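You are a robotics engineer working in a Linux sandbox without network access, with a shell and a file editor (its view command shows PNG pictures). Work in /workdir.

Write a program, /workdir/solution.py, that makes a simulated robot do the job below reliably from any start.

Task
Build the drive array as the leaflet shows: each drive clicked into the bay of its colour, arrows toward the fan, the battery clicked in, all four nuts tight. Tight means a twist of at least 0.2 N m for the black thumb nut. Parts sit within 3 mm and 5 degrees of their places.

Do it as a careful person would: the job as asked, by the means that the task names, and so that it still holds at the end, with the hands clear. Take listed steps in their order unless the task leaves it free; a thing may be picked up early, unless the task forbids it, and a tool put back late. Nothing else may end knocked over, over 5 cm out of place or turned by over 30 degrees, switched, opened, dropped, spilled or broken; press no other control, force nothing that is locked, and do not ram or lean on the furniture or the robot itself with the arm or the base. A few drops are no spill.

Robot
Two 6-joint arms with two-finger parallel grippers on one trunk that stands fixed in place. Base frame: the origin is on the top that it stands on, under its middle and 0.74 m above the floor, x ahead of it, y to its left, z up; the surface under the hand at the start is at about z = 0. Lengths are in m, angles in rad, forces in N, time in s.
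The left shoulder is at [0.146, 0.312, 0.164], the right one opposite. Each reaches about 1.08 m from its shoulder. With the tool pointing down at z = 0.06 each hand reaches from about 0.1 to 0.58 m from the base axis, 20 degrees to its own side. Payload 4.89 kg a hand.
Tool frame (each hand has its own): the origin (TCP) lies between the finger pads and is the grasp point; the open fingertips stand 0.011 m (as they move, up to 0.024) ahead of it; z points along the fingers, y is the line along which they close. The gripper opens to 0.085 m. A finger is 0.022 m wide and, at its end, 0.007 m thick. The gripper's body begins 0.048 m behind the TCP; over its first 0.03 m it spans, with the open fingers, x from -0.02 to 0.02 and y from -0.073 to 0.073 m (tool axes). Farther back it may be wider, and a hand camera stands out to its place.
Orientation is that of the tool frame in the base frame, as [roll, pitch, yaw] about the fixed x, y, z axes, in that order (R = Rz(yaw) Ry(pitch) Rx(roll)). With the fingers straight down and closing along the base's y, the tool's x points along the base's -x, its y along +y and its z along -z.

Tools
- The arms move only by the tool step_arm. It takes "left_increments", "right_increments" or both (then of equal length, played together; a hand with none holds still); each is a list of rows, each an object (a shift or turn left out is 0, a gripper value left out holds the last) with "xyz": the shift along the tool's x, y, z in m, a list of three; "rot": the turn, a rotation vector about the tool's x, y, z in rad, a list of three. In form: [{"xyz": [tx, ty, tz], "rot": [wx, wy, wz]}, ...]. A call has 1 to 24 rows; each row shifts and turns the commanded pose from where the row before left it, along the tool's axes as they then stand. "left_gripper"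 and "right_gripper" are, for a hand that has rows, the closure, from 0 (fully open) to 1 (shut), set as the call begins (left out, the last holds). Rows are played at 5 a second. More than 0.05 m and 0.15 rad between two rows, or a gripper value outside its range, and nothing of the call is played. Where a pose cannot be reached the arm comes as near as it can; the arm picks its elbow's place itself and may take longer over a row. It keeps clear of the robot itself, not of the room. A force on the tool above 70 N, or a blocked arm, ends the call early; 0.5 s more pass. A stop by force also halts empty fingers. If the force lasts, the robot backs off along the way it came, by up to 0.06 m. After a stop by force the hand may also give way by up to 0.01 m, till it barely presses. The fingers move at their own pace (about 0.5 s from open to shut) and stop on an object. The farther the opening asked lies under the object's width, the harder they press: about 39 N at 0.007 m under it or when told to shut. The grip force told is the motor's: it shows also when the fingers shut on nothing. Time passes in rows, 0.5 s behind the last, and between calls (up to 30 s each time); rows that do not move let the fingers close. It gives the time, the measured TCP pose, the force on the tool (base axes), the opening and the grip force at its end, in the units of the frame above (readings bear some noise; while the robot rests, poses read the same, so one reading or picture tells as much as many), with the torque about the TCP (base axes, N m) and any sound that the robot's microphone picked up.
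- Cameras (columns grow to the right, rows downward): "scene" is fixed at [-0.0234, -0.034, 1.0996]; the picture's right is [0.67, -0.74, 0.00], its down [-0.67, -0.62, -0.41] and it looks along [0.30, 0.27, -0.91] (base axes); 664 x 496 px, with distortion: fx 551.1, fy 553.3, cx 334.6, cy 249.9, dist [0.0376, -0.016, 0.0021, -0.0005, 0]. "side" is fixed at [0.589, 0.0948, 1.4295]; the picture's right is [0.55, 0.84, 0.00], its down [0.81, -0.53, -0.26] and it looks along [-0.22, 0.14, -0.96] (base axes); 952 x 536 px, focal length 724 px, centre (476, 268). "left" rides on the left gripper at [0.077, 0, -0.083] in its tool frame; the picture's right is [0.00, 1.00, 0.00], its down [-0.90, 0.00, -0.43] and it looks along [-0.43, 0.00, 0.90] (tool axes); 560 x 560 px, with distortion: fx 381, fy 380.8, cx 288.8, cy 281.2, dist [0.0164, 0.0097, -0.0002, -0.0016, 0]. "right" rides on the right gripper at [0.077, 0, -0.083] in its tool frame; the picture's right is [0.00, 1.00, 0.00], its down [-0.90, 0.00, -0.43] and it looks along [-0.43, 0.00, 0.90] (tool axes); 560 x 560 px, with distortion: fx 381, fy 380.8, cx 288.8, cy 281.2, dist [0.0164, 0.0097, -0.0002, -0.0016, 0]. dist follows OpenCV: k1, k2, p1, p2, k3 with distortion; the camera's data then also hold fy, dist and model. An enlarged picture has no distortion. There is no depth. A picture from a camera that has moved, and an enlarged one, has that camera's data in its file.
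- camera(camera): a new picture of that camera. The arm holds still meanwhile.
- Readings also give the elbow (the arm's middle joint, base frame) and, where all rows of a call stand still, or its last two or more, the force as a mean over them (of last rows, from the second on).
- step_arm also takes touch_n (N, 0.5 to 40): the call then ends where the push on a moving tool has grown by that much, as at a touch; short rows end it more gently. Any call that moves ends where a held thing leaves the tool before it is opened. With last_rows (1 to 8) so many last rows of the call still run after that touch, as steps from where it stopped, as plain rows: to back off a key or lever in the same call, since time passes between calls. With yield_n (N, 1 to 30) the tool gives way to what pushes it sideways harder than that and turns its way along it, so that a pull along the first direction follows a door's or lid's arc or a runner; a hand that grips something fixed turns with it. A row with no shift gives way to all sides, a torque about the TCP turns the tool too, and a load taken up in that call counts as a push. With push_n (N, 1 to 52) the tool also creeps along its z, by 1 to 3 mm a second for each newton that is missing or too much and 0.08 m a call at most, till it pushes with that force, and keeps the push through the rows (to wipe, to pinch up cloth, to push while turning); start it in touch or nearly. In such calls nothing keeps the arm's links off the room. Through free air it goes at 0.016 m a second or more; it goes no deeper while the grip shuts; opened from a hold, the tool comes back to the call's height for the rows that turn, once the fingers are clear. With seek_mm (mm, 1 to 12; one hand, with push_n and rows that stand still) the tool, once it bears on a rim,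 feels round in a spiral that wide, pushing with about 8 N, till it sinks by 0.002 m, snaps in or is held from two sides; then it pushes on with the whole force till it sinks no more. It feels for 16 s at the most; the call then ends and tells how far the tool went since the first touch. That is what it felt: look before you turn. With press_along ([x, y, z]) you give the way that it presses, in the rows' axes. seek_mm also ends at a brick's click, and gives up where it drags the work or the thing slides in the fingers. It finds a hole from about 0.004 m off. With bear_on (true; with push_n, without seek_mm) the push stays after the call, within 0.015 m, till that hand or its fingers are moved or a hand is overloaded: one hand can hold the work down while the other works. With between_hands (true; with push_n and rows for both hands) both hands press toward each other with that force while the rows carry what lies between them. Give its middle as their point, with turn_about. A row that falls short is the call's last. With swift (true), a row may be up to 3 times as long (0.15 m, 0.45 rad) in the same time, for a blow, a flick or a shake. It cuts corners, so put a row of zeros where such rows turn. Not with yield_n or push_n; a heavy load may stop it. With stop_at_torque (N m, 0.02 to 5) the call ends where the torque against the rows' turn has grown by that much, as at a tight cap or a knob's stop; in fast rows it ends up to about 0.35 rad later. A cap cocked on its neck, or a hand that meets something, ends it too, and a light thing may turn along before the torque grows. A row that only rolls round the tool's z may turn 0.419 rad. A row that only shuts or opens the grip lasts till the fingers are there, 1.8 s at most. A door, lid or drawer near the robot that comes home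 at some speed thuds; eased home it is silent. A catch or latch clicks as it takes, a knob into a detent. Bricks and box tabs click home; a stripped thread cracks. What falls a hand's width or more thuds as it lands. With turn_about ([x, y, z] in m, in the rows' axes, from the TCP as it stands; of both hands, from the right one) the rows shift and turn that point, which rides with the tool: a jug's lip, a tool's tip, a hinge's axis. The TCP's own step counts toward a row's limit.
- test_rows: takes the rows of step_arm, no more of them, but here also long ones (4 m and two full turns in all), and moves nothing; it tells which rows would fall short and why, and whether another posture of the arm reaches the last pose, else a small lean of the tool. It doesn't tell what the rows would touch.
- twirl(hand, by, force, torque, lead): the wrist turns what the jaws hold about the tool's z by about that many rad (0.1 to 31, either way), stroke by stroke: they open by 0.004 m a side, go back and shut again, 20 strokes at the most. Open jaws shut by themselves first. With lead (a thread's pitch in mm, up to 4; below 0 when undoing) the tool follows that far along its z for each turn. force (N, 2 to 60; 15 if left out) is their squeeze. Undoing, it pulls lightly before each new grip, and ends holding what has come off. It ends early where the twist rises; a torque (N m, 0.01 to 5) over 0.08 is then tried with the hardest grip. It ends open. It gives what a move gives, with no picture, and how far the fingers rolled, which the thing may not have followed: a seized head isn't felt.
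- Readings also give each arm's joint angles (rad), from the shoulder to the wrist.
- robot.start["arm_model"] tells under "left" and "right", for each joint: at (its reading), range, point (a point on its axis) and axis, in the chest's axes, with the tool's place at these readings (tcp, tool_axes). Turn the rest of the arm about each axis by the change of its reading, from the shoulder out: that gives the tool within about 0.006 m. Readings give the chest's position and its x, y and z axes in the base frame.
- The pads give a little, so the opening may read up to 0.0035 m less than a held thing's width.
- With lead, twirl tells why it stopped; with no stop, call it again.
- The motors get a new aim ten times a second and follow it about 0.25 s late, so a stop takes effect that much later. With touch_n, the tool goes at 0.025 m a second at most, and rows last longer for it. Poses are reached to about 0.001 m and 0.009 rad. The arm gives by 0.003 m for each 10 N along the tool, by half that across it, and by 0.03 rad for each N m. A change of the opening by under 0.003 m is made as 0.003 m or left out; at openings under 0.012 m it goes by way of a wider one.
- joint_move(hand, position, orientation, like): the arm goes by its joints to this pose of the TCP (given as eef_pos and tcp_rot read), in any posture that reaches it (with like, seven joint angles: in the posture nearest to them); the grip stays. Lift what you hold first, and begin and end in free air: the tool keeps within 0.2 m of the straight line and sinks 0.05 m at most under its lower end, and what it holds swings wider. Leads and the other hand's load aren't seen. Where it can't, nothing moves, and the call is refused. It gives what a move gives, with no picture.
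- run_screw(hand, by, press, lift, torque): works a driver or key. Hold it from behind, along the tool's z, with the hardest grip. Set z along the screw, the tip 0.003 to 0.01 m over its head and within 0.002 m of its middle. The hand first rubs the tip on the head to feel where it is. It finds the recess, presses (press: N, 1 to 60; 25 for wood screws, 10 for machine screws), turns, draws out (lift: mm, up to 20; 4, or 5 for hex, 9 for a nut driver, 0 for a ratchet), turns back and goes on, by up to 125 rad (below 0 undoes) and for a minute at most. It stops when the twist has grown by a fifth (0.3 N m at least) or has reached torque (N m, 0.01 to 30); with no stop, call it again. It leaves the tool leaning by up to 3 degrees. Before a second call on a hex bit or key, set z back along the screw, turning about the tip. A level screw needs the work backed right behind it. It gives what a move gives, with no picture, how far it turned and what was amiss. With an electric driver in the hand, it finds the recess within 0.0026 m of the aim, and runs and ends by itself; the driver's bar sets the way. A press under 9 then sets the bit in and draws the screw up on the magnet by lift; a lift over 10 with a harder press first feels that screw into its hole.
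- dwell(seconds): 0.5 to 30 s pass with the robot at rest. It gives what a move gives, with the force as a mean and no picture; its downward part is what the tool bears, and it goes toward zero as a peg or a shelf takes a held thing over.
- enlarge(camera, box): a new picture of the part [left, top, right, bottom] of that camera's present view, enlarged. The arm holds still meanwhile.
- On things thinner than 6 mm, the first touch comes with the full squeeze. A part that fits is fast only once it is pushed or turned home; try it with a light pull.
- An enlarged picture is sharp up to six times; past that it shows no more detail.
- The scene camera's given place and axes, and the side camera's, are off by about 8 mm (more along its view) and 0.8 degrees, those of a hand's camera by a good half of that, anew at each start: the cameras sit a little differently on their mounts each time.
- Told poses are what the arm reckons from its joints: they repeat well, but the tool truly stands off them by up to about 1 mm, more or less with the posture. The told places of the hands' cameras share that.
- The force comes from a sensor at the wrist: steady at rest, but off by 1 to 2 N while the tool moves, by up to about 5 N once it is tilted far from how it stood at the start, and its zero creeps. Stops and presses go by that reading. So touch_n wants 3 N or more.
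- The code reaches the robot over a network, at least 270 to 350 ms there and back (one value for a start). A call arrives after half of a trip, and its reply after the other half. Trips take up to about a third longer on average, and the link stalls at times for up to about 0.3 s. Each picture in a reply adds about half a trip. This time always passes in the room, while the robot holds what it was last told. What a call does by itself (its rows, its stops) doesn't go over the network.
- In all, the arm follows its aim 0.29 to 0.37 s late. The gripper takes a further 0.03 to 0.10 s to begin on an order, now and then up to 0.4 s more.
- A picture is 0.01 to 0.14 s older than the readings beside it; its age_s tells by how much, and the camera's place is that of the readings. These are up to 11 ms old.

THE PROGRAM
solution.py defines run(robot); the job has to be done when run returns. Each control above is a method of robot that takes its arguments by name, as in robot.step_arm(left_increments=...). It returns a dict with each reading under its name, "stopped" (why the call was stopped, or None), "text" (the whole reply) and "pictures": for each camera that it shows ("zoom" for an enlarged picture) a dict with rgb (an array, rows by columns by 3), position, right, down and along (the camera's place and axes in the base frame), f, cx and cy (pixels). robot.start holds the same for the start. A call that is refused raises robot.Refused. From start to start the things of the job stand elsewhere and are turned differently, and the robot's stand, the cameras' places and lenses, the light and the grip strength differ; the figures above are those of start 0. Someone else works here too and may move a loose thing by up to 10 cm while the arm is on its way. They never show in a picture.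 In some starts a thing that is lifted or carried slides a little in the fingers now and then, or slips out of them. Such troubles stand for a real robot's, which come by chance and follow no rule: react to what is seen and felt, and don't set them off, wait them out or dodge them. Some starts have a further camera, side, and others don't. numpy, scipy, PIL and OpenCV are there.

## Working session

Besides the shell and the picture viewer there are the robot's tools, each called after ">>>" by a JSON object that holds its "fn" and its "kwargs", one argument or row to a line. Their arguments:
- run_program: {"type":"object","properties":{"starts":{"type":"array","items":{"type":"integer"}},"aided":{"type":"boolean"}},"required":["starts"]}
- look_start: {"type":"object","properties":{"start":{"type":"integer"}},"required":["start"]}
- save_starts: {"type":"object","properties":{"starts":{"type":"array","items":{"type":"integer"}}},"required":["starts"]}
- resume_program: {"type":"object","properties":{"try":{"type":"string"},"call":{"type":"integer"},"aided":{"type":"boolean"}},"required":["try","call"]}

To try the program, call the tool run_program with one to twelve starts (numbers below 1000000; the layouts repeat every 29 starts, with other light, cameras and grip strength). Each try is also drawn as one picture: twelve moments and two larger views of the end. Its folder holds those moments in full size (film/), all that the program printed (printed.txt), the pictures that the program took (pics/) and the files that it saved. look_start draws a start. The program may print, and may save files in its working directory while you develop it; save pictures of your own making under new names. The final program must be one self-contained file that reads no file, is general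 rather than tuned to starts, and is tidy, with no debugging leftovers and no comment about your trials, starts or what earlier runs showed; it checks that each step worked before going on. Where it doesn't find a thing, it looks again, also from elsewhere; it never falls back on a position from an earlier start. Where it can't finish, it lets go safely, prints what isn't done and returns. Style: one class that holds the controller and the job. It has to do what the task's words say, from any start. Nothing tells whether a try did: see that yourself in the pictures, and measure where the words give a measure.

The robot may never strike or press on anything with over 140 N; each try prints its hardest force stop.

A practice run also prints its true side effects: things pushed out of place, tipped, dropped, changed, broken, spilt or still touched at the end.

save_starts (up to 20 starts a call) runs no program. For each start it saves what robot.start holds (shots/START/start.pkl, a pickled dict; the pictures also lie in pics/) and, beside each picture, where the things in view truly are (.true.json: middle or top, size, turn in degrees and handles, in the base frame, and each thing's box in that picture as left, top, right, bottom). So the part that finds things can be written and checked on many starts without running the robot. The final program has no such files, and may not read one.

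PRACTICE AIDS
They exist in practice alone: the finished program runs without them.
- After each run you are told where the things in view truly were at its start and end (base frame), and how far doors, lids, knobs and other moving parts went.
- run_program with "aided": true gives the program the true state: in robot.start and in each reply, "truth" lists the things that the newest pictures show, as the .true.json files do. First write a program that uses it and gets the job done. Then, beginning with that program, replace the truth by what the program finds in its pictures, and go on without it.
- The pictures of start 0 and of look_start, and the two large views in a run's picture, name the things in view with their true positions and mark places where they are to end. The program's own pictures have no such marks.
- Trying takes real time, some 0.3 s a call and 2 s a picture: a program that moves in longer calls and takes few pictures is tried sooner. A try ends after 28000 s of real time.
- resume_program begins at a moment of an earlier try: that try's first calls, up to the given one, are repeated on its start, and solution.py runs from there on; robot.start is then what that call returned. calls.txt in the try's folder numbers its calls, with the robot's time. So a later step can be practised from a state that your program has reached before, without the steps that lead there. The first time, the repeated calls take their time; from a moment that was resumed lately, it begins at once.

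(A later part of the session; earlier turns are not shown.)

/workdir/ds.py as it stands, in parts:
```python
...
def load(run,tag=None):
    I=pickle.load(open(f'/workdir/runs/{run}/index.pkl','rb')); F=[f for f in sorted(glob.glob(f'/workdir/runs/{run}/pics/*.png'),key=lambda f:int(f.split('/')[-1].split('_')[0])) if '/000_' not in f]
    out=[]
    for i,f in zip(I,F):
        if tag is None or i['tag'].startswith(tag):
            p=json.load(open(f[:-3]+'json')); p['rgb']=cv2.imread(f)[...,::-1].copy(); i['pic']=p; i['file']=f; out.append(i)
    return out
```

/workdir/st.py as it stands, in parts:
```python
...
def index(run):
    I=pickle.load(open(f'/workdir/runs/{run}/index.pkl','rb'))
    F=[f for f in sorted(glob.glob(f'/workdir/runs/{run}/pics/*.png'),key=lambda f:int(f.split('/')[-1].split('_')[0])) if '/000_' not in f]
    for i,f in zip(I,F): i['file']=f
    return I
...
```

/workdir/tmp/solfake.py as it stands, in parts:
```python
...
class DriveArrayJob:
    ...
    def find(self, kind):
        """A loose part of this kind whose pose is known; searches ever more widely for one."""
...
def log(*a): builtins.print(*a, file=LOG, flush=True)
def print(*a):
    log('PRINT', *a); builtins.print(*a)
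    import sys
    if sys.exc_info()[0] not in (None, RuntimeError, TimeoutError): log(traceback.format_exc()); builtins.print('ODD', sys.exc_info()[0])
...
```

```bash
cd /workdir; sed -n '388,600p' runs/026_start193/log.txt | cut -c1-190
```

```text
331 step R 671s [230.6 91.3 324.1] [-0.0 -0.1 -90.2] F [-0.9 0.6 0.2] g85.1 c=0.0 
332 pic  [105, 0, 492, 386]
  fit track_chassis chassis 0.81 [228.6 90.6 44.9] y0.1 t0.1 from first start [0.3 -0.4 -0.1]
334 step R 675s [380.9 91.6 243.5] [-0.0 -0.1 -90.2] F [0.2 0.2 -0.7] g27.6 c=0.67 
335 pic take plate [118, 0, 478, 360]
  fit take plate plate 0.78 [378.5 90.5 10.8] y0.0 t0.4 from first start [0.4 -0.4 -1.1]
336 step R 679s [379.1 90.1 88.1] [-0.6 -0.1 -90.2] F [-0.2 1.0 -0.3] g27.6  
337 step R 681s [377.7 90.5 89.1] [0.6 0.3 -90.2] F [-0.2 0.3 -0.1] g27.6  
338 step R 682s [379.2 90.4 89.0] [-0.5 -0.1 -90.2] F [-0.8 0.8 -0.1] g27.6  
339 step R 685s [378.5 89.9 54.6] [-0.5 -0.1 -90.2] F [0.1 0.5 -0.7] g27.6 touch_n=5 
340 step R 687s [378.2 89.9 54.6] [-0.5 0.0 -90.1] F [-1.4 0.2 0.5] g16.1 c=1.0 
341 step R 690s [377.8 89.7 89.2] [-0.5 -0.1 -90.2] F [-1.1 0.5 -4.3] g16.1 touch_n=15 
343 step R 694s [230.6 90.1 209.5] [-0.3 -0.1 -90.3] F [-0.9 0.3 -4.4] g16.1  
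344 pic enter plate/measure [0, 0, 560, 560]
  fit measure plate 0.84 [230.9 90.5 166.2] y-0.1 t0.2 from first start [-0.2 0.0 -1.8]
INHAND [-0.6 0.2 43.1] y-90.2 t179.7 moved [-0.6 0.2 0.1]
GOAL [228.6 90.6 132.5] y0.1 t0.0
345 step R 696s [228.7 90.4 196.5] [0.2 -0.2 -90.3] F [-0.6 0.9 -3.9] g16.1  
346 step R 699s [228.5 90.3 181.6] [0.2 -0.2 -90.3] F [-0.7 0.9 -4.0] g16.1 touch_n=4 
347 step R 702s [228.5 90.6 176.3] [-0.0 -0.1 -90.3] F [-0.5 -0.7 3.9] g16.1 touch_n=12 
348 step R 707s [228.7 90.6 176.3] [0.2 -0.1 -90.0] F [-0.6 0.4 0.8] g16.1 push_n=5 
349 step R 712s [228.9 90.7 176.4] [0.1 -0.1 -90.0] F [-0.7 -0.0 0.2] g16.1 push_n=5 
350 step R 714s [228.9 90.7 176.4] [0.1 -0.1 -90.0] F [-0.7 0.0 -0.9] g16.1  
351 step R 716s [228.9 90.6 176.3] [0.1 -0.1 -90.0] F [-0.6 0.8 -0.5] g23.2 c=0.73 
352 step R 718s [229.0 89.9 234.8] [0.1 -0.1 -90.0] F [-0.5 0.2 0.6] g23.2  
354 step R 723s [258.8 82.0 362.9] [0.1 2.8 -16.6] F [0.2 0.5 0.2] g85.1 c=0.0 
355 pic push_home plate/offset plate [72, 0, 495, 423]
357 step R 728s [218.1 60.1 362.9] [0.2 2.9 -108.2] F [0.4 0.9 0.1] g85.1 c=0.0 
358 pic push_home plate/offset plate [69, 0, 460, 391]
360 step R 733s [197.3 101.4 362.9] [-0.1 3.3 159.8] F [-0.3 0.3 0.1] g85.1 c=0.0 
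361 pic push_home plate/offset plate [75, 0, 502, 426]
  fit offset plate plate 0.67 [229.4 91.0 133.1] y0.1 t0.1 from first start [0.8 0.4 0.6]
OFFSET [0.8 0.4 0.6] y0.0 t0.1
===== inspect nut [72.3 -114.5 8.0] y0.0 t0.0
363 step R 738s [83.9 -115.8 115.0] [-0.0 3.0 175.8] F [0.0 0.6 -0.4] g85.1 c=0.0 
364 pic  [201, 141, 381, 322]
366 step R 743s [73.1 -102.1 114.9] [0.2 2.9 -92.1] F [-0.3 0.2 -0.3] g85.1 c=0.0 
367 pic  [206, 142, 383, 319]
369 step R 748s [59.4 -114.0 114.5] [0.0 2.8 -0.6] F [-0.1 0.7 0.2] g85.1 c=0.0 
370 pic  [207, 142, 384, 319]
  fit nut 0.96 3 views
INSPECT True [72.4 -115.1 7.8] y39.6 t0.6
===== install nut [72.4 -115.1 7.8] y39.6 t0.6
WAY right cost 0.37 gap 38 grip [-0.0 0.0 19.0] y0.0 t0.0 take [72.6 -115.2 26.8] y69.6 t0.6 put [278.7 -31.4 161.0] y45.1 t0.0
374 step R 759s [72.6 -114.9 74.6] [-0.4 -0.2 -110.5] F [0.1 0.6 -0.7] g38.4 c=0.55 
375 pic take nut [217, 224, 372, 379]
  fit take nut nut 0.84 [72.3 -115.5 8.2] y69.5 t0.5 from first start [-0.1 -0.4 0.4]
376 step R 761s [73.4 -116.1 62.9] [-0.3 0.6 -110.5] F [-0.1 0.6 0.2] g38.4  
377 step R 763s [72.4 -116.1 61.9] [-0.3 0.6 -110.5] F [0.3 0.7 0.1] g38.4  
378 step R 766s [72.2 -115.8 27.0] [-0.3 0.6 -110.5] F [0.2 0.1 -0.3] g38.4 touch_n=5 
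379 step R 768s [72.2 -115.8 27.1] [-0.3 0.6 -110.5] F [0.3 0.8 0.5] g26.0 c=1.0 
380 step R 770s [71.8 -115.8 61.7] [-0.3 0.6 -110.5] F [0.1 0.8 -0.7] g26.0 touch_n=15 
382 step R 774s [278.3 -30.7 211.5] [0.2 -0.2 -135.1] F [0.4 0.9 0.2] g26.0  
383 pic enter nut/measure [180, 256, 416, 493]
  fit measure nut 0.83 [278.7 -30.6 192.6] y44.9 t0.8 from first start [-0.1 0.4 -2.1]
INHAND [-0.3 0.4 18.5] y-180.0 t179.4 moved [-0.3 0.4 -0.5]
  fit target nut post 0.79 [278.5 -31.6 146.0] y0.1 t0.0 from first start [1.3 1.3 -0.0]
GOAL [278.5 -31.6 142.0] y45.1 t0.0
384 step R 777s [278.0 -32.6 178.7] [-0.1 1.7 -135.1] F [0.6 0.7 -0.5] g26.0  
385 step R 779s [278.1 -31.9 168.1] [-0.1 1.7 -135.0] F [0.1 1.4 0.2] g25.3 touch_n=4 stopped in row 8 (right hand): TOUCH
386 step R 785s [278.0 -32.0 168.0] [-0.1 2.1 -135.0] F [-0.4 0.0 7.6] g25.3 push_n=9 seek_mm=3 the right tool went since the first touch: [-0.0001, -0.0001, -0.0001] | stopped in row 3 (rig
387 twir R 851s [277.6 -32.6 164.5] [-1.2 -1.2 75.8] F [0.1 0.6 0.4] g38.4 by=25 lead=1.0 torque=0.3 fingers rolled: 18.326 | strokes: 7
388 step R 853s [277.7 -32.5 185.0] [-1.2 -1.2 75.8] F [-0.2 0.2 0.4] g41.2 c=0.53 
389 pic tighten nut/offset nut [163, 205, 439, 482]
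  fit offset nut nut 0.86 [278.8 -31.3 146.1] y68.1 t0.1 from first start [0.4 0.3 4.1]
OFFSET [0.5 -0.0 4.1] y23.1 t0.1
390 step R 855s [279.3 -30.5 166.5] [0.4 0.4 75.8] F [0.2 0.6 0.4] g41.2  
391 step R 857s [278.1 -31.7 166.7] [-0.5 -0.7 75.8] F [0.4 0.1 -0.1] g41.2  
392 step R 858s [279.3 -31.9 165.5] [0.5 -0.1 75.8] F [0.2 0.2 0.9] g41.2  
393 twir R 920s [277.9 -32.2 163.2] [-0.5 -0.7 76.5] F [0.6 0.7 0.5] g38.0 by=25 lead=1.0 torque=0.3 fingers rolled: 15.708 | strokes: 6
394 step R 922s [277.9 -32.0 183.1] [-0.5 -0.7 76.5] F [-0.2 0.3 0.5] g41.2 c=0.53 
395 pic tighten nut/offset nut [192, 227, 427, 462]
  fit offset nut nut 0.86 [278.4 -31.5 143.7] y39.8 t0.2 from first start [-0.1 0.1 1.7]
OFFSET [0.0 0.1 1.7] y-5.3 t0.2
396 step R 924s [278.0 -31.9 164.4] [-0.5 -0.7 76.5] F [-0.1 0.2 0.2] g41.2  
397 twir R 967s [277.8 -32.1 163.6] [0.2 0.9 -114.2] F [0.2 0.9 0.3] g38.0 by=25 lead=1.0 torque=0.3 fingers rolled: 4.119 | strokes: 5 | stopped: the twist at the wrist rose to the torque a
398 step R 969s [277.9 -32.2 183.5] [0.2 0.9 -114.2] F [-0.0 0.1 -0.0] g41.2 c=0.53 
399 pic tighten nut/offset nut [173, 209, 433, 468]
  fit offset nut nut 0.85 [278.3 -31.7 143.1] y71.9 t0.1 from first start [-0.2 -0.1 1.1]
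OFFSET [-0.2 0.1 1.1] y26.9 t0.1
400 step R 971s [277.8 -32.2 223.6] [0.2 0.9 -114.2] F [-0.2 0.8 -0.0] g41.2  
===== inspect nut [340.8 -233.0 17.0] y0.0 t0.0
402 step R 975s [334.4 -222.9 125.8] [0.2 3.0 -54.6] F [0.2 0.5 0.3] g85.1 c=0.0 
403 pic  [190, 117, 410, 338]
405 step R 980s [351.1 -226.8 125.9] [0.1 2.9 -146.4] F [-0.2 0.9 0.6] g85.1 c=0.0 
406 pic  [190, 118, 410, 337]
408 step R 986s [347.4 -243.3 125.5] [-0.0 2.9 121.9] F [0.9 0.5 0.5] g85.1 c=0.0 
409 pic  [189, 118, 408, 337]
  fit nut 1.02 3 views
INSPECT True [341.8 -233.3 16.7] y13.9 t0.7
===== install nut [341.8 -233.3 16.7] y13.9 t0.7
WAY right cost 0.38 gap 38 grip [-0.0 0.0 19.0] y0.0 t0.0 take [341.7 -233.5 35.8] y13.9 t0.7 put [178.5 -31.7 161.0] y45.1 t0.0
413 step R 995s [342.2 -234.0 85.5] [-0.3 0.6 -165.9] F [0.7 0.5 0.0] g38.0 c=0.55 
414 pic take nut [220, 220, 374, 374]
  fit take nut nut 0.87 [341.3 -233.3 17.1] y13.6 t0.6 from first start [-0.5 -0.1 0.4]
415 step R 997s [341.4 -234.2 71.4] [-1.0 0.4 -166.5] F [0.0 0.6 0.3] g38.0  
416 step R 1000s [341.5 -233.5 36.5] [-1.0 0.3 -166.5] F [0.1 0.6 0.2] g38.0 touch_n=5 
417 step R 1002s [341.5 -233.5 36.5] [-1.0 0.4 -166.5] F [0.2 0.6 0.1] g24.8 c=1.0 
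418 step R 1004s [341.3 -233.4 71.6] [-1.0 0.3 -166.5] F [0.0 1.2 0.4] g24.8 touch_n=15 
420 step R 1008s [179.4 -31.9 212.6] [-0.1 0.0 -134.8] F [-0.4 1.1 0.3] g24.8  
421 pic enter nut/measure [180, 254, 416, 490]
  fit measure nut 0.73 [179.7 -32.0 196.7] y45.3 t0.1 from first start [0.3 0.6 1.2]
INHAND [-0.4 0.2 15.7] y179.9 t179.9 moved [-0.4 0.2 -3.3]
  fit target nut post 0.77 [178.2 -31.8 146.0] y0.1 t0.0 from first start [1.3 1.4 0.0]
GOAL [178.2 -31.8 142.0] y45.1 t0.0
422 step R 1011s [178.2 -32.1 176.1] [0.0 -0.2 -134.8] F [0.6 0.4 0.3] g24.8  
423 step R 1013s [177.5 -32.2 165.5] [0.0 -0.2 -134.8] F [-1.5 1.9 0.5] g24.8 touch_n=4 stopped in row 7 (right hand): TOUCH
424 step R 1031s [177.0 -37.5 163.8] [0.5 0.4 -130.9] F [-0.0 1.4 7.6] g24.8 push_n=9 seek_mm=3 the right tool went since the first touch: [-0.0007, -0.0053, -0.0018]
425 step R 1032s [175.3 -38.5 181.8] [0.1 0.2 -130.9] F [-0.4 -0.2 0.0] g24.8  
426 step R 1034s [176.4 -33.9 209.4] [-0.4 -0.2 -135.0] F [-0.2 0.1 1.0] g24.8  
427 pic enter nut/measure [180, 265, 419, 504]
  fit measure nut 0.76 [176.5 -33.6 195.2] y45.1 t0.8 from first start [0.0 0.1 -0.6]
INHAND [-0.5 0.3 13.8] y179.9 t179.5 moved [-0.5 0.3 -5.2]
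  fit target nut post 0.38 [177.4 -31.8 146.0] y0.1 t0.0 from first start [0.6 1.5 0.0]
  fit target nut post 0.78 [175.9 -40.1 146.0] y0.1 t0.0 from first start [5.2 -0.8 -0.0]
GOAL [175.9 -40.1 142.0] y45.1 t0.0
428 step R 1037s [175.4 -40.5 174.0] [0.4 0.9 -135.0] F [0.7 1.0 0.1] g24.8  
429 step R 1039s [175.0 -41.0 163.9] [0.4 0.8 -135.0] F [-0.4 0.3 1.0] g24.8 touch_n=4 stopped in row 7 (right hand): TOUCH
430 step R 1045s [175.0 -41.1 163.8] [0.1 1.0 -134.9] F [-0.8 -0.4 8.3] g24.8 push_n=9 seek_mm=3 the right tool went since the first touch: [0.0, -0.0002, -0.0001] | stopped in row 3 (right 
431 twir R 1111s [175.3 -40.4 160.4] [-0.5 0.0 85.7] F [-0.6 0.0 0.3] g38.0 by=25 lead=1.0 torque=0.3 fingers rolled: 18.151 | strokes: 7
432 step R 1113s [175.7 -40.2 180.4] [-0.5 0.0 85.7] F [-0.9 -0.1 0.8] g40.7 c=0.53 
433 pic tighten nut/offset nut [149, 207, 444, 502]
  fit offset nut nut 0.87 [175.8 -39.9 146.2] y63.5 t0.1 from first start [-0.2 0.2 4.2]
OFFSET [-0.0 0.2 4.2] y18.5 t0.1
434 step R 1115s [175.8 -40.2 166.0] [-0.5 0.1 85.2] F [0.1 0.6 0.1] g40.7  
435 step R 1116s [176.0 -39.5 166.1] [-0.0 -0.4 85.7] F [-0.1 0.5 0.4] g40.7  
436 step R 1118s [175.9 -40.2 166.0] [0.6 0.5 85.7] F [-0.4 0.0 0.5] g40.7  
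437 twir R 1182s [175.1 -40.0 163.8] [0.4 0.4 86.5] F [0.0 -0.4 0.8] g38.0 by=25 lead=1.0 torque=0.3 fingers rolled: 15.708 | strokes: 6
438 step R 1184s [175.1 -40.0 183.7] [0.4 0.4 86.5] F [-0.2 -0.2 0.6] g41.2 c=0.53 
439 pic tighten nut/offset nut [177, 211, 438, 472]
  fit offset nut nut 0.87 [175.4 -39.6 143.9] y64.6 t0.1 from first start [-0.5 0.5 1.9]
OFFSET [-0.0 0.7 1.9] y19.6 t0.1
440 step R 1186s [174.9 -40.1 164.1] [-0.6 -0.7 86.5] F [-0.5 0.4 0.5] g41.2  
441 twir R 1222s [174.7 -40.2 163.2] [0.3 1.1 -120.1] F [-0.2 0.3 0.3] g38.0 by=25 lead=1.0 torque=0.3 fingers rolled: 4.573 | strokes: 4 | stopped: the twist at the wrist rose to the torque
442 step R 1223s [174.6 -40.5 183.0] [0.3 1.1 -120.1] F [-0.6 -0.3 0.5] g41.2 c=0.53 
443 pic tighten nut/offset nut [178, 231, 400, 453]
  fit offset nut nut 0.88 [174.9 -40.2 143.7] y52.1 t0.1 from first start [-1.0 -0.1 1.7]
OFFSET [-0.8 0.6 1.7] y7.0 t0.1
444 step R 1226s [174.7 -40.6 223.3] [0.3 1.1 -120.1] F [-0.2 -0.9 1.2] g41.2  
===== inspect nut [285.3 -269.0 8.0] y0.0 t0.0
446 step R 1230s [278.1 -259.5 117.7] [0.3 3.0 -54.6] F [-0.5 -0.1 0.3] g85.1 c=0.0 
447 pic  [188, 117, 408, 337]
449 step R 1235s [294.9 -262.8 116.9] [-0.0 2.8 -145.9] F [-0.3 -0.3 0.5] g85.1 c=0.0 
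450 pic  [189, 120, 408, 339]
452 step R 1240s [290.4 -278.9 117.1] [-0.0 3.1 121.8] F [-0.2 0.2 0.4] g85.1 c=0.0 
453 pic  [192, 120, 410, 338]
  fit nut 0.98 3 views
INSPECT True [286.2 -270.2 9.7] y160.9 t19.6
===== install nut [286.2 -270.2 9.7] y160.9 t19.6
WAY right cost 1.12 gap 38 grip [0.0 -0.0 24.0] y180.0 t0.0 take [286.1 -262.1 32.3] y90.8 t19.6 put [175.7 203.9 166.0] y135.1 t0.0
457 step R 1252s [286.2 -262.4 82.6] [-0.1 -19.5 -89.1] F [0.1 -0.1 0.6] g38.4 c=0.55 
458 pic take nut [222, 256, 369, 404]
  fit take nut nut 0.78 [286.2 -270.3 10.2] y-86.7 t19.6 from first start [-0.0 -0.1 0.5]
459 step R 1255s [285.5 -262.6 67.4] [-0.1 -19.5 -86.4] F [0.4 0.1 -0.1] g38.4  
460 step R 1256s [286.5 -262.7 67.6] [-0.4 -18.9 -86.8] F [-0.4 0.6 -0.0] g38.4  
461 step R 1259s [286.7 -262.7 32.5] [-0.5 -18.9 -86.8] F [-0.3 0.3 0.9] g38.4 touch_n=5 
462 step R 1261s [286.7 -262.7 32.6] [-0.5 -18.9 -87.3] F [-0.4 0.5 0.5] g27.1 c=1.0 
463 step R 1264s [286.5 -262.7 67.6] [-0.5 -18.9 -87.3] F [-0.5 0.0 0.2] g27.1 touch_n=15 
465 step R 1269s [175.9 203.9 218.5] [0.0 0.0 -44.9] F [-1.0 0.5 0.4] g27.1  
466 pic enter nut/measure [184, 250, 411, 478]
  fit measure nut 0.76 [177.0 203.9 195.7] y-44.9 t0.3 from first start [-0.1 -0.3 -1.2]
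INHAND [0.1 0.3 22.4] y-0.0 t179.7 moved [0.1 0.3 -1.6]
  fit target nut post 0.50 [174.4 204.1 146.0] y0.0 t0.0 from first start [0.1 1.7 0.0]
  fit target nut post 0.78 [167.1 203.8 146.0] y0.1 t0.0 from first start [-1.2 7.4 0.0]
GOAL [167.1 203.8 142.0] y-44.9 t0.0
467 step R 1273s [166.8 203.8 181.9] [0.6 -0.1 -44.9] F [-0.1 0.7 0.1] g27.1  
468 step R 1274s [166.6 203.8 177.4] [0.6 -0.1 -44.9] F [-0.5 0.1 2.2] g27.1 touch_n=4 stopped in row 5 (right hand): TOUCH
469 step R 1279s [166.1 203.5 172.1] [0.0 0.0 -45.0] F [-0.7 -1.0 7.7] g26.9 push_n=9 seek_mm=3 the right tool went since the first touch: [-0.0007, -0.0002, -0.0054] | stopped in row 3 (rig
470 twir R 1344s [165.8 203.4 167.8] [-0.6 0.4 95.5] F [-0.6 -0.2 0.1] g40.5 by=25 lead=1.0 torque=0.3 fingers rolled: 19.548 | strokes: 7
471 step R 1346s [165.7 203.1 188.1] [-0.6 0.4 95.5] F [-0.2 -0.2 0.8] g40.5 c=0.53 
472 pic tighten nut/offset nut [157, 201, 432, 477]
  fit offset nut nut 0.90 [166.5 203.7 145.8] y-45.0 t0.1 from first start [-0.6 -0.1 3.8]
OFFSET [-0.4 -0.5 3.8] y-0.0 t0.1
473 step R 1348s [166.4 204.9 166.7] [0.5 0.1 95.5] F [0.1 -0.0 0.8] g40.5  
474 step R 1350s [167.0 203.7 165.5] [-0.2 -0.3 95.5] F [-0.4 0.4 0.4] g40.5  
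475 step R 1351s [165.9 203.8 165.7] [-0.5 0.3 95.5] F [-0.3 0.5 0.3] g40.5  
476 twir R 1414s [165.3 202.8 163.1] [0.1 0.2 95.9] F [-1.0 0.7 0.7] g40.5 by=25 lead=1.0 torque=0.3 fingers rolled: 15.708 | strokes: 6
477 step R 1416s [165.2 202.7 183.0] [0.1 0.2 95.9] F [-0.8 0.3 1.0] g40.5 c=0.53 
478 pic tighten nut/offset nut [160, 200, 439, 479]
  fit offset nut nut 0.90 [165.8 203.6 143.6] y-32.9 t0.0 from first start [-1.3 -0.1 1.6]
OFFSET [-0.8 -1.0 1.6] y12.0 t0.0
479 step R 1418s [166.4 203.9 163.9] [-0.3 0.8 95.9] F [-0.2 0.2 0.8] g40.0  
480 step R 1419s [165.6 203.9 163.7] [0.1 0.2 95.9] F [-0.4 0.1 1.0] g40.5  
481 twir R 1445s [165.0 203.1 163.6] [0.5 0.1 139.8] F [-0.1 0.1 0.5] g38.0 by=25 lead=1.0 torque=0.3 fingers rolled: 2.426 | strokes: 3 | stopped: the twist at the wrist rose to the torque 
482 step R 1447s [164.9 202.6 183.7] [0.5 0.1 139.8] F [-0.8 0.0 0.5] g41.2 c=0.53 
483 pic tighten nut/offset nut [178, 226, 405, 452]
  fit offset nut nut 0.86 [165.0 203.4 143.4] y-33.1 t0.1 from first start [-2.1 -0.3 1.4]
OFFSET [-1.2 -1.7 1.4] y11.9 t0.1
484 step R 1449s [165.1 202.7 223.6] [0.5 0.1 139.8] F [-0.6 -0.1 1.0] g41.2  
===== inspect nut [54.3 -236.0 8.0] y0.0 t0.0
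486 step R 1454s [44.1 -232.0 117.7] [0.1 14.4 151.3] F [-0.5 -0.4 -0.5] g85.1 c=0.0 
487 pic  [184, 113, 403, 332]
489 step R 1460s [52.0 -196.6 110.4] [0.0 -10.9 -88.3] F [-0.1 0.7 0.3] g85.1 c=0.0 
490 pic  [210, 141, 380, 310]
492 step R 1465s [18.9 -219.2 109.9] [-0.0 -11.1 -24.9] F [-0.4 0.2 0.4] g85.1 c=0.0 
493 pic  [186, 116, 400, 331]
  fit nut 0.97 3 views
INSPECT True [53.6 -234.8 8.0] y70.9 t1.3
===== install nut [53.6 -234.8 8.0] y70.9 t1.3
WAY None
===== turn_up nut [53.6 -234.8 8.0] y70.9 t1.3
WAY right cost 0.81 gap 38 grip [4.9 0.0 20.4] y0.0 t15.0 take [53.0 -230.2 28.4] y101.2 t14.0 put [353.3 114.5 39.4] y90.0 t15.0
497 step R 1494s [53.1 -230.2 78.7] [-0.9 -14.0 -79.2] F [-1.1 0.6 0.8] g38.4 c=0.55 
498 pic turn_up nut/take nut [223, 256, 364, 397]
  fit take nut nut 0.82 [53.6 -234.9 8.0] y100.8 t1.0 from first start [-0.0 -0.2 0.0]
499 step R 1496s [53.0 -229.8 63.9] [-0.6 -14.7 -79.2] F [-0.1 0.5 0.9] g38.4  
500 step R 1498s [53.0 -229.8 28.3] [-0.6 -14.7 -79.2] F [-0.2 0.6 0.7] g38.4 touch_n=5 
501 step R 1500s [53.0 -229.8 28.3] [-0.6 -14.7 -79.2] F [-0.3 0.5 0.6] g26.9 c=1.0 
502 step R 1503s [52.7 -230.3 64.1] [-0.6 -14.7 -79.2] F [0.0 0.0 0.1] g26.9 touch_n=15 
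504 step R 1510s [353.0 114.9 74.3] [-0.1 -15.1 -90.1] F [-0.7 0.8 0.5] g26.9  
505 pic turn_up nut/set_down/measure [190, 276, 406, 492]
  fit measure nut 0.86 [353.5 109.4 54.8] y89.9 t0.2 from first start [-0.3 -0.1 -1.7]
INHAND [0.1 0.3 20.2] y-180.0 t165.1 moved [0.6 0.3 -0.8]
```

```bash
cd /workdir; cat > t50.py <<'E'
import re,glob,sys
import numpy as np
rows=[]
for run in sys.argv[1:]:
  for d in sorted(glob.glob(f'runs/{run}_start*')):
    L=open(d+'/log.txt').read().split('\n')
    kind=None; inh=None; goal=None; prev=None
    for i,l in enumerate(L):
        m=re.match(r'===== install (\w+)',l)
        if m: kind=m.group(1)
        m=re.match(r'INHAND \[(\S+) (\S+) (\S+)\]',l)
        if m: inh=float(m.group(3))
        m=re.match(r'GOAL \[(\S+) (\S+) (\S+)\]',l)
        if m: goal=float(m.group(3))
        m=re.match(r'(\d+) (step|twir) (\w) (\d+)s \[(\S+) (\S+) (\S+)\] \[(\S+) (\S+) (\S+)\]',l)
        if m:
            cur=np.array([float(x) for x in m.groups()[3:]])
            if 'seek_mm' in l and kind=='nut':
                dv=cur-prev
                rows.append((d[5:],m.group(1),prev[3]-inh-goal,dv[0],dv[1],dv[2],dv[3],dv[6],l[l.find('seek_mm'):][-60:]))
            prev=cur
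for r in rows: print('%s %s h %.1f dt %.0f d %.1f %.1f %.1f yaw %.1f'%r[:8])
E
python t50.py 026 | awk '{print}' ; grep -h "seek_mm" runs/026_start193/calls.txt | head -3; python - <<'E'
import pickle
ix=pickle.load(open('/workdir/runs/026_start193/index.pkl','rb'))
print(type(ix), len(ix))
E
```

```text
026_start177 430 h 7.6 dt 4 d -0.2 0.0 -0.2 yaw -0.1
026_start178 484 h 8.0 dt 5 d 0.0 -0.1 -0.2 yaw 0.0
026_start178 589 h 7.6 dt 6 d -0.2 0.0 -0.3 yaw 0.0
026_start178 627 h 8.2 dt 5 d 0.0 0.2 -0.4 yaw 0.0
026_start179 443 h 7.8 dt 6 d 0.0 -0.2 -0.2 yaw -0.1
026_start179 521 h 12.4 dt 6 d 0.6 -1.7 -5.3 yaw -0.1
026_start180 480 h 10.1 dt 6 d -0.4 0.0 -3.8 yaw -3.5
026_start182 499 h 7.9 dt 6 d 0.1 0.2 -0.4 yaw -0.1
026_start192 497 h 12.1 dt 6 d -2.0 0.3 -5.2 yaw 0.0
026_start192 570 h 7.5 dt 4 d -0.1 0.2 -0.2 yaw 0.0
026_start193 386 h 7.6 dt 6 d -0.1 -0.1 -0.1 yaw 0.0
026_start193 424 h 7.8 dt 18 d -0.5 -5.3 -1.7 yaw 3.9
026_start193 430 h 8.1 dt 6 d 0.0 -0.1 -0.1 yaw 0.1
026_start193 469 h 13.0 dt 5 d -0.5 -0.3 -5.3 yaw -0.1
026_start194 503 h 12.1 dt 6 d 0.1 -0.7 -4.3 yaw 0.0
026_start194 569 h 12.4 dt 5 d 0.5 -0.7 -4.7 yaw 0.0
026_start199 458 h 11.7 dt 18 d -3.2 2.3 -6.7 yaw 2.1
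026_start202 408 h 12.3 dt 6 d -0.2 -0.1 -4.3 yaw 0.0
026_start202 444 h 12.1 dt 6 d -0.1 -0.9 -4.1 yaw 0.1
026_start226 390 h 7.9 dt 5 d 0.0 0.4 -0.2 yaw -1.5
026_start226 453 h 7.7 dt 6 d -0.1 0.0 -0.2 yaw 0.0
<class 'list'> 103
```

```bash
cd /workdir; cat src/dev_log.py; cat src/c_motion.py
```

```text
import pickle, time, traceback, builtins
LOG = open('log.txt', 'w')
def log(*a): builtins.print(*a, file=LOG, flush=True)
def print(*a):
    log('PRINT', *a); builtins.print(*a)
    import sys
    if sys.exc_info()[0] not in (None, RuntimeError, TimeoutError): log(traceback.format_exc()); builtins.print('ODD', sys.exc_info()[0])
def fmt(v, k=1, d=1): return '[' + ' '.join('%.*f' % (d, x * k) for x in v) + ']'
def ftp(T): return fmt(T[:3, 3], 1000) + ' y%.1f t%.1f' % (np.degrees(heading(T)), np.degrees(np.arccos(np.clip(T[2, 2], -1, 1))))
STACK = []; CAP = 2500
class Spy:
    def __init__(s, robot):
        s.r = robot; s.start = robot.start; s.Refused = robot.Refused; s.n = 0; s.job = None; s.index = []; s.clock = 0
    def __getattr__(s, name):
        def call(**k):
            j = s.job; h = j.hand
            if s.clock > CAP: raise TimeoutError('dev cap')
            r = getattr(s.r, name)(**k); s.n += 1
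            if name in ('camera', 'enlarge'):
                s.index.append(dict(n=s.n, name=name, tag='/'.join(STACK), hand=h, tool=j.tool(), gap=j.opening(), truth=r.get('truth'), correction=j.correction[h], chassis=j.chassis, bench=j.bench, decoys=list(j.decoys), aim=dict(j.aim),
                                    parts=[{a: b for a, b in vars(p).items() if a != 'grip'} for p in j.parts], held=[p is j.held for p in j.parts]))
                log(s.n, 'pic', '/'.join(STACK[1:]), k.get('box'))
            elif name == 'test_rows':
                if 'fall short' in r['text']: log(s.n, 'TEST', r['text'][:260].replace('\n', '|'))
            else:
                ex = [l for l in r['text'].split('\n') if not l.startswith(('left_', 'right_', 'chest', 'clock', 'left joints', 'right joints', 'head pan'))]
                ex = ' | '.join(ex + ['OFF %.0f' % (1000 * apart(j.tool(), j.aim[h])[0])] * int(apart(j.tool(), j.aim[h])[0] > 0.004)).replace('the force on the tool changed by as much as was asked; the commanded pose now lies on the row\'s line, as far along as the tool got', 'TOUCH')
                o = ' '.join(f'{a}={np.round(b, 2)}' for a, b in k.items() if not a.endswith('increments') and a not in ('hand', 'press_along'))
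                s.clock = r['clock']
                log(s.n, name[:4], h[0].upper(), '%.0fs' % r['clock'], fmt(r[h + '_eef_pos'], 1000), fmt(np.array(r[h + '_tcp_rot']) % (2 * np.pi) - [np.pi, 0, 0] - 2 * np.pi * (np.array(r[h + '_tcp_rot']) < 0) * [0, 1, 1], 57.296),
                    'F', fmt(r.get(h + '_mean force', r[h + '_force'])), 'g%.1f' % (r[h + '_finger_gap'] * 1000), o.replace(h + '_gripper', 'c'), ex)
            return r
        return call
    def save(s): pickle.dump(s.index, open('index.pkl', 'wb'))
def trace(name):
    f = getattr(DriveArrayJob, name)
    def g(self, *a, **k):
        kind = next((getattr(x, 'kind', x) for x in a if isinstance(x, (str, Record))), '')
        STACK.append(name + (' ' + kind if isinstance(kind, str) and kind else ''))
        if name in ('drag', 'install', 'turn_up', 'recover', 'inspect'): log('=====', name, kind, ftp(a[0].pose)); self.robot.save()
        try:
            r = f(self, *a, **k)
        finally:
            STACK.pop()
        if name == 'choose': log('WAY', r and '%s cost %.2f gap %.0f grip %s take %s put %s' % (r.hand, r.cost, r.grip.gap * 1000, ftp(r.grip.pose @ DOWN), ftp(r.path[0] @ DOWN), ftp(r.path[-1] @ DOWN)))
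        if name == 'measure': log('INHAND', ftp(self.held.in_hand), 'moved', fmt((self.held.in_hand - inverse(self.held.grip.pose))[:3, 3], 1000))
        if name == 'offset': log('OFFSET', r is not None and ftp(r))
        if name == 'target': log('GOAL', ftp(r))
        if name == 'sightings': log('SIGHT', kind, '; '.join('%.2f %s' % (s, ftp(T)) for s, T in r))
        if name == 'inspect': log('INSPECT', r, ftp(a[0].pose))
        if name == 'calibrate': log('CAL', fmt(np.concatenate(step_between(np.eye(4), self.correction[self.hand])), 1000), ftp(self.chassis))
        return r
    setattr(DriveArrayJob, name, g)
for n in 'drag prepare calibrate survey find_chassis sightings inspect look_again install turn_up recover choose take measure set_down target enter offset press push_home tighten track_chassis'.split(): trace(n)
_best = best_fit
def best_fit(views, form, starts, *a):
    r = _best(views, form, starts, *a)
    if STACK and STACK[-1].split()[0] in ('take', 'measure', 'target', 'offset', 'track_chassis'):
        log('  fit', STACK[-1], next(k for k in SHAPES if SHAPES[k] is form), '%.2f' % r[0], ftp(r[1]), 'from first start', fmt((r[1] - starts[0])[:3, 3], 1000))
    return r
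_nut = fit_nut
def fit_nut(*a):
    r = _nut(*a); log('  fit nut %.2f' % r[0], len(a[0]), 'views'); return r
def run(robot):
    spy = Spy(robot); j = DriveArrayJob(spy); spy.job = j
    try:
        j.work()
        if CHECK:
            out = []
            for p in [p for p in j.parts if p.kind == 'nut' and p.seat is not None]:
                for k in (0, 1.57, -1.57, 3.14):
                    over = pose(p.pose[:3, 3]) @ spin(j.facing(p.pose[:3, 3]) + k) @ DOWN @ pose((0, 0, 0.004 - finger_lead(0.026)))
                    if j.travel(raised(over, 0.02), 0.04):
                        j.offset(p); j.settle(shifted(over, p.pose[:3, 3] - apply(over, (0, 0, finger_lead(0.026) - 0.004))), (0, 0, 0.02))
                        j.note(spy.twirl(hand=j.hand, by=2, lead=1.0, torque=0.22)); j.aim[j.hand] = j.tool(); j.rise(0.05, gap=0.04)
                        break
    except TimeoutError: print('CAP')
    except Exception: log(traceback.format_exc()); print('EXC', traceback.format_exc()[-400:])
    spy.save(); log('cpu', time.process_time(), 'clock', spy.clock)


class DriveArrayJob:
    """The controller for both arms, and the job that they do. A step that goes wrong raises RuntimeError and is tried anew."""

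    def __init__(self, robot):
        self.robot = robot
        self.troubles = (RuntimeError, ValueError, cv2.error, robot.Refused)
        self.now = robot.start
        chest = np.array(self.now['chest position'])
        self.arms = {hand: read_arm(self.now['arm_model'][hand], chest) for hand in HANDS}
        self.aim = {hand: snapped(self.tool(hand)) for hand in HANDS}
        self.lens = {hand: self.now['pictures'][hand] for hand in HANDS}
        self.mount = {hand: inverse(self.tool(hand)) @ told_pose(self.lens[hand]) for hand in HANDS}
        self.correction = {hand: np.eye(4) for hand in HANDS}
        self.hand = HANDS[0]
        self.bench = None  # the frame on the table under the chassis, as it first stood
        self.chassis = None
        self.unseen = 0.2  # below this height there may be things that have not been looked at
        self.parts = []
        self.decoys = []  # sightings that a close look did not bear out
        self.shunned = []  # tool poses at which a grip came to nothing
        self.trail = []  # where the working hand has set out from
        self.held = None
        self.heard = ''

    # ------------------------------------------------------------ moving

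    def tool(self, hand=None):
        hand = hand or self.hand
        return pose(self.now[hand + '_eef_pos'], Rotation.from_euler('xyz', self.now[hand + '_tcp_rot']).as_rotvec())

    def opening(self):
        return self.now[self.hand + '_finger_gap']

    def note(self, reply):
        """Takes in a move's reply, and raises if the held part has left the fingers."""
        self.now = reply
        self.heard += ' '.join(text for text in reply['text'].split('\n') if text.startswith('heard'))
        if self.held:
            self.held.pose = self.tool() @ self.held.in_hand
            if self.opening() < self.held.grip.width - 0.004:
                self.held.support, self.held, self.aim[self.hand] = 0, None, self.tool()
                raise RuntimeError('it slipped out of the fingers')

    def follow(self, poses, gap=None, rest=2, **options):
        """Plays the poses and then some still rows. False if a touch or the arm's limits ended it early."""
        hand = self.hand
        poses = list(poses) or [self.aim[hand]]
        poses += [poses[-1]] * rest
        if gap is not None:
            options[hand + '_gripper'] = float(np.clip(1 - gap / OPEN, 0, 1))
        for first in range(0, len(poses), 24):
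            start, chunk = self.aim[hand], poses[first:first + 24]
            reply = self.robot.step_arm(**{hand + '_increments': rows_along(start, chunk)}, **options)
            self.aim[hand] = chunk[-1]
            self.note(reply)
            if 'as much as was asked' in self.now['text']:
                way = unit(chunk[-1][:3, 3] - start[:3, 3])
                self.aim[hand] = shifted(chunk[-1], way * dot(way, self.tool()[:3, 3] - chunk[-1][:3, 3]))
                return False
            if self.now['stopped'] or 'out of reach' in self.now['text']:
                self.play([{}, {}])
                return False
        shift, turn = apart(self.tool(), self.aim[hand])
        if rest and np.linalg.norm(self.now[hand + '_force']) < 6 and (shift > 0.004 or turn > 0.025):
            self.aim[hand] = snapped(self.tool())
            return shift < 0.012
        return True

    def play(self, rows, **options):
        """Plays rows whose end the robot decides, and goes on from there."""
        self.note(self.robot.step_arm(**{self.hand + '_increments': rows}, **options))
        self.aim[self.hand] = self.tool()

    def glide(self, goal, stride=0.045, **options):
        return self.follow(line(self.aim[self.hand], goal, stride), **options)

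    def rise(self, height, **options):
        return self.glide(raised(self.aim[self.hand], height), **options)

    def settle(self, goal, point=(0, 0, 0)):
        """Brings a point of the tool to where it would be at the goal, as exactly as the arm can be aimed."""
        for _ in range(3):
            lag = inverse(self.aim[self.hand]) @ self.tool()
            wanted, aims = goal @ inverse(lag), []
            for roll, pitch in itertools.product(np.radians([0, -0.5, 0.5]), repeat=2):
                turned = snapped(wanted @ pose(rotvec=(roll, pitch, 0)))
                aims.append(snapped(shifted(turned, apply(goal, point) - apply(turned @ lag, point))))
            errors = [np.hypot(np.linalg.norm((apply(T, point) - apply(goal, point)) * (1, 1, 0.3)), 0.02 * apart(T, goal)[1])
                      for T in [aim @ lag for aim in aims] + [self.tool()]]
            if errors[-1] < min(errors[:-1]) + 0.00015:
                return
            if not self.glide(aims[np.argmin(errors[:-1])], stride=0.02):
                raise RuntimeError('the hand cannot get to its place')

    def fixtures(self):
        """The boxes of the drive rack, the fan holder and the chassis' body."""
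        stands = slab((-0.037, 0.062), (0.159, 0.321), 0.022), slab((0.097, 0.2), (-0.275, -0.17), 0.023)
        return [(self.bench @ T, size) for T, size in stands] + [(self.chassis @ pose((0, 0, -CHASSIS[2] / 2)), CHASSIS)]

    def floors(self):
        """The boxes of the table, the kit's board and the board next to it."""
        boards = slab((-0.072, 0.217), (-0.34, 0.34), BOARD_TOP), slab((-0.072, 0.217), (-1.1, -0.367), BOARD_TOP)
        return [(pose((0.3, 0, -0.1)), (2, 3, 0.2))] + [(self.bench @ T, size) for T, size in boards]

    def standing(self, without=None):
        """The boxes of all that stands on the floors: camera pole, other work, wall, leaflet, pegs, posts and parts."""
        boxes = [slab((-0.12, 0.05), (-0.045, 0.045), 0.075), slab((-0.26, -0.08), (-0.04, 0.04), 1.2), (pose((-0.12, 0.01, 0.87)), (0.14,) * 3)]
        if self.bench is None:
            return boxes
        room = [slab((-0.072, 0.217), (-1.1, -0.56), 0.06), slab((0.25, 0.46), (-0.95, -0.05), 0.03), slab((0.44, 0.64), (-1.5, 1.5), 1.5),
                (pose((0.36, 0.19, 0.11), (0, 0.54, 0)), (0.08, 0.45, 0.31))]
        room += [(pose((x, y, 0)), (0.006, 0.006, 0.06)) for x in (-0.0325, 0.0325) for y in (-0.19, -0.245)]
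        boxes += [(self.bench @ T, size) for T, size in room] + self.fixtures()
        boxes += [(self.chassis @ pose((x, y, POST_TOP / 2)), (0.006, 0.006, POST_TOP)) for x, y in POSTS]
        return boxes + boxes_of([part for part in self.parts if part is not without and part.support > 0.55])

    def obstacles(self, without=None):
        return self.standing(without) + (self.floors() if self.bench is not None else [])

    def parked(self, hand):
        """The posture in which an arm is folded back out of the other's way."""
        return np.array([-0.9 if hand == 'left' else 0.9, -0.3, 0.65, 0, np.pi / 2, 0])

    def clearance(self, hand, poses, gap, boxes, load=None):
        """For each tool pose, by how much the arm clears the boxes and the robot, beyond the margins it needs."""
        arm, other = self.arms[hand], HANDS[hand == HANDS[0]]
        q = posture_for(arm, np.array(poses))
        spare = np.full(len(q), -1.0)
        with np.errstate(invalid='ignore'):
            inside = np.all((q > arm.low) & (q < arm.high), axis=1)
        if not inside.any():
            return spare
        T, capsules = skeleton(arm, q[inside])
        balls = hand_balls(gap)
        gripper, radii = apply(T, balls[:, :3]), balls[:, 3]
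        links, link_radii = capsule_balls(capsules[1:])
        wrist, wrist_radii = capsule_balls(capsules[3:])
        resting = posture_for(self.arms[other], self.aim[other]) if hand == self.hand else self.parked(other)
        idle, neighbour = skeleton(self.arms[other], resting)
        neighbour.append((apply(idle, [(0.02, 0, -0.12)])[0], apply(idle, [(0, 0, -0.03)])[0], 0.1))
        body = neighbour + capsules[:2]
        gaps = [box_gaps(gripper, boxes) - radii - np.where(radii > 0.01, 0.005, 0.001), box_gaps(links, boxes) - link_radii - 0.005,
                capsule_gaps(gripper, body) - radii - 0.012, capsule_gaps(wrist, body) - wrist_radii - 0.012,
                capsule_gaps(links, neighbour) - link_radii - 0.012, gripper[..., 2] - radii - self.unseen]
        if load is not None:
            load = apply(T, load)
            gaps += [box_gaps(load, boxes) - 0.009, capsule_gaps(load, body) - 0.005]
        spare[inside] = np.concatenate(gaps, axis=1).min(1)
        return spare

    def route(self, hand, start, goal, gap, boxes, load=None):
        """Poses that lead up from the start, over and down to the goal; None if there is no clear way."""
        arm, ends = self.arms[hand], []
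        for T in (start, goal):
            column = column_over(arm, T)
            bare = self.clearance(hand, column, gap, boxes)
            reached = np.minimum.accumulate(bare) >= (min(0, bare[0]) - 0.003 if T is start else -0.002)
            loaded = self.clearance(hand, column, gap, boxes, load)
            if T is start:
                hemmed = np.clip(loaded[reached].max(), -0.02, 0)
            ends.append([column[:k + 1] for k in np.flatnonzero(reached & (loaded >= (hemmed if T is start else 0)))])
        pairs = sorted(itertools.product(*ends), key=lambda pair: pair[0][-1][2, 3] + pair[1][-1][2, 3])
        for margin, (up, down) in itertools.product((0.012, 0), pairs):
            qa, qb = posture_for(arm, np.array([up[-1], down[-1]]))
            over = sweep(arm, qa, qb)
            close = skeleton(arm, np.linspace(qa, qb, 3 * len(over) + 2))[0]
            gone, left = (np.minimum(1, np.linalg.norm(close[:, :3, 3] - T[:3, 3], axis=1) / 0.08) for T in (up[-1], down[-1]))
            if np.all(self.clearance(hand, close, gap, boxes, load) >= margin * np.minimum(gone, left) + hemmed * (1 - gone) - 1e-4):
                return through(up) + up[-1:] + over + down[-1:] + through(down[::-1])
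        return None

    def reachable(self, poses):
        """Asks the robot whether it would follow these poses from where it is."""
        picked = [poses[k] for k in np.unique(np.linspace(len(poses) - 1, 0, 24).round().astype(int))]
        reply = self.robot.test_rows(**{self.hand + '_increments': rows_along(self.aim[self.hand], picked)})
        return 'fall short' not in reply['text']

    def travel(self, goal, gap=None):
        """Takes the hand, with what it holds, to a pose by a clear way. False if there is none."""
        load = load_points(self.held.kind, self.held.in_hand) if self.held else None
        poses = self.route(self.hand, self.aim[self.hand], snapped(goal), gap or self.opening(), self.obstacles(self.held), load)
        if poses is None or not self.reachable(poses):
            return False
        self.trail.append(self.aim[self.hand])
        return self.follow(poses, gap)

    def withdraw(self):
        """Raises the hand from where it starts and draws it back from the wall."""
        x, _, z = self.aim[self.hand][:3, 3]
        self.rise(0.42 - z, rest=0)
        self.glide(shifted(self.aim[self.hand], (min(0, 0.48 - x), 0, 0.06)), rest=0)

    def use(self, hand):
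        """Makes this the working hand, with the other arm folded back, if need be by the way that it came."""
        if hand != self.hand:
            folded = skeleton(self.arms[self.hand], self.parked(self.hand))[0][0]
            if not (self.travel(folded) or any(self.travel(T) and self.travel(folded) for T in self.trail[:-6:-1])):
                raise RuntimeError(f'the {self.hand} arm finds no way to fold back')
            self.hand, self.trail = hand, []

    def change_hands(self):
        self.use(HANDS[self.hand == HANDS[0]])

    # ------------------------------------------------------------ choosing how to take a part, and where to

    def seats(self, part):
        """The free poses, in the chassis frame, that count as a part's place, and how deep it goes in there."""
        kind, height, sleeve = part.kind, SIZES[part.kind][2], SIZES['sleeve'][2]
        if kind in BAYS:
            return [pose((0, BAYS[kind], height / 2 - BAY_DEPTH)) @ spin(yaw) for yaw in (0, np.pi)[:1 if kind in DRIVES else 2]], BAY_DEPTH
        if kind == 'plate':
            return [pose((0, 0, sleeve + height / 2)) @ spin(yaw) for yaw in (0, np.pi)], POST_TOP - sleeve
        floor = 0 if kind == 'sleeve' else sleeve + SIZES['plate'][2]
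        others = [(inverse(self.chassis) @ other.pose)[:2, 3] for other in self.parts if other.kind == kind and other.sure and other is not part]
        free = [post for post in POSTS if all(np.linalg.norm(spot - post) > 0.012 for spot in others)]
        return [pose((*post, floor + height / 2)) @ spin(yaw) for post in free for yaw in np.arange(8) * np.pi / 4], POST_TOP - floor

    def crowd(self, part):
        """The boxes that a loose part should keep away from: what stands, what may be a nut, and the arms' feet."""
        doubts = boxes_of(other for other in self.parts + self.decoys if other is not part and other.kind == 'nut')
        return self.standing(part) + doubts + [(pose(arm.base), (0.4, 0.4, 1)) for arm in self.arms.values()]

    def resting_places(self, part, stances):
        """Poses in which a part may be set down on a free, flat spot."""
        spots = [(x, y, 0) for x in (-0.13, -0.17) for y in np.arange(-0.28, 0.1, 0.02)]
        spots = apply(self.bench, spots + [(x, y, BOARD_TOP) for x in (0.125, 0.15) for y in np.arange(-0.12, 0.29, 0.02)])
        crowd = self.crowd(part)
        best = distinct([(min(free, 0.07) - 0.02 * np.linalg.norm(spot - part.pose[:3, 3]), pose(spot))
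                         for free, spot in zip(box_gaps(spots + 0.01 * UP, crowd), spots) if free > 0.024], 0.06)
        places = [raised(spot, np.abs(stance[2, :3]) @ SIZES[part.kind] / 2 + 0.002) @ spin(yaw) @ stance
                  for _, spot in best[:5] for stance in stances for yaw in np.arange(8) * np.pi / 4]
        return [T for T in places if box_gaps(load_points(part.kind, T), crowd).min() > 0.01 and
                box_gaps(load_points(part.kind, T), self.floors()).min() > 0]

    def can_turn(self, part, T):
        """Whether a hand could take a part that lay at T in a grip that is good for a quarter turn toward upright."""
        grips = [grip for grip in turning_grips(part.kind, (-45, 45) if T[2, 2] > -0.5 else (-150, 150)) if (T @ grip.pose)[2, 2] < -0.4]
        takes = T @ np.array([grip.pose for grip in grips])
        return any(self.clearance(hand, [*takes, *backed(takes, 0.05)], grips[0].gap, self.obstacles(part)).reshape(2, -1).min(0).max() > 0
                   for hand in HANDS)

    def ways(self, part, grips, goals, depth):
        """Yields ways to take the part to one of the goals, clear by the robot's model, the simplest first."""
        boxes, sources, ways = self.obstacles(part), np.array(alike(part.kind, part.pose)), []
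        for hand, grip in itertools.product(HANDS, grips if goals else []):
            takes, puts = sources @ grip.pose, np.array(goals) @ grip.pose
            if takes[:, 2, 2].min() > -0.4 or puts[:, 2, 2].min() > -0.4:
                continue
            spare = self.clearance(hand, [*takes, *backed(takes, 0.02), *backed(takes, self.hover(part))], grip.gap, boxes).reshape(3, -1).min(0)
            if spare.max() < 0:
                continue
            spare = np.minimum(spare, self.clearance(hand, takes, grip.width, boxes))
            room = self.clearance(hand, [*puts, *raised(puts, depth + 0.02)], min(grip.width + 0.007, OPEN), boxes).reshape(2, -1).min(0)
            costs = []
            for poses, free in ((takes, spare), (puts, room)):
                elbow, roll = posture_for(self.arms[hand], poses).T[[2, 5]]
                costs.append((np.where(free < 0, np.inf, 0.5 * np.arccos(-poses[:, 2, 2].clip(-1, 1)) + 0.03 * np.abs(roll) +
                                       20 * np.maximum(0, 0.008 - free) + 2 * np.maximum(0, 0.75 - elbow)), roll))
            again = [sum(np.less(apart(take, old), (0.0025, 0.1)).all() for old in self.shunned) for take in takes]
            cost = (costs[0][0] + again)[:, None] + costs[1][0] + 0.05 * np.abs(costs[0][1][:, None] - costs[1][1])
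            for i, k in zip(*np.unravel_index(np.argsort(cost, axis=None)[:3], cost.shape)):
                if np.isfinite(cost[i, k]):
                    ways.append(Record(cost=cost[i, k] + grip.cost + 0.3 * (hand != self.hand), hand=hand, grip=grip, source=sources[i], goal=k))
        unlike = {}
        for way in sorted(ways, key=lambda way: way.cost):
            unlike.setdefault((way.hand, way.goal, *np.round(5 * (way.source @ way.grip.pose)[:3, :3].ravel())), way)
        for way in list(unlike.values())[:30]:
            take, put = way.source @ way.grip.pose, goals[way.goal] @ way.grip.pose
            carry = self.route(way.hand, raised(take, LIFT), raised(put, depth + 0.02), way.grip.width, boxes,
                               load_points(part.kind, inverse(way.grip.pose)))
            if carry is not None:
                way.path = [take, *carry, put]
                yield way

    def hover(self, part):
        """How far from its grip the hand stops for a last look at a part."""
        return 0.19 if part.kind == 'plate' else 0.05

    def in_reach(self, hand, start, gap, poses):
        """Makes the hand ready, and tells whether the robot itself finds that it gets to the start and on through the poses."""
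        self.use(hand)
        approach = self.route(hand, self.aim[hand], start, gap, self.obstacles())
        return approach is not None and self.reachable(approach + poses[:1]) and self.reachable(approach[::3] + poses)

    def choose(self, part, grips, goals, depth):
        """The simplest way that is in reach, with its hand made ready; None if there is none."""
        ways = itertools.islice(self.ways(part, grips, goals, depth), 12)
        return next((way for way in ways if self.in_reach(way.hand, backed(way.path[0], self.hover(part)), way.grip.gap, way.path)), None)
```

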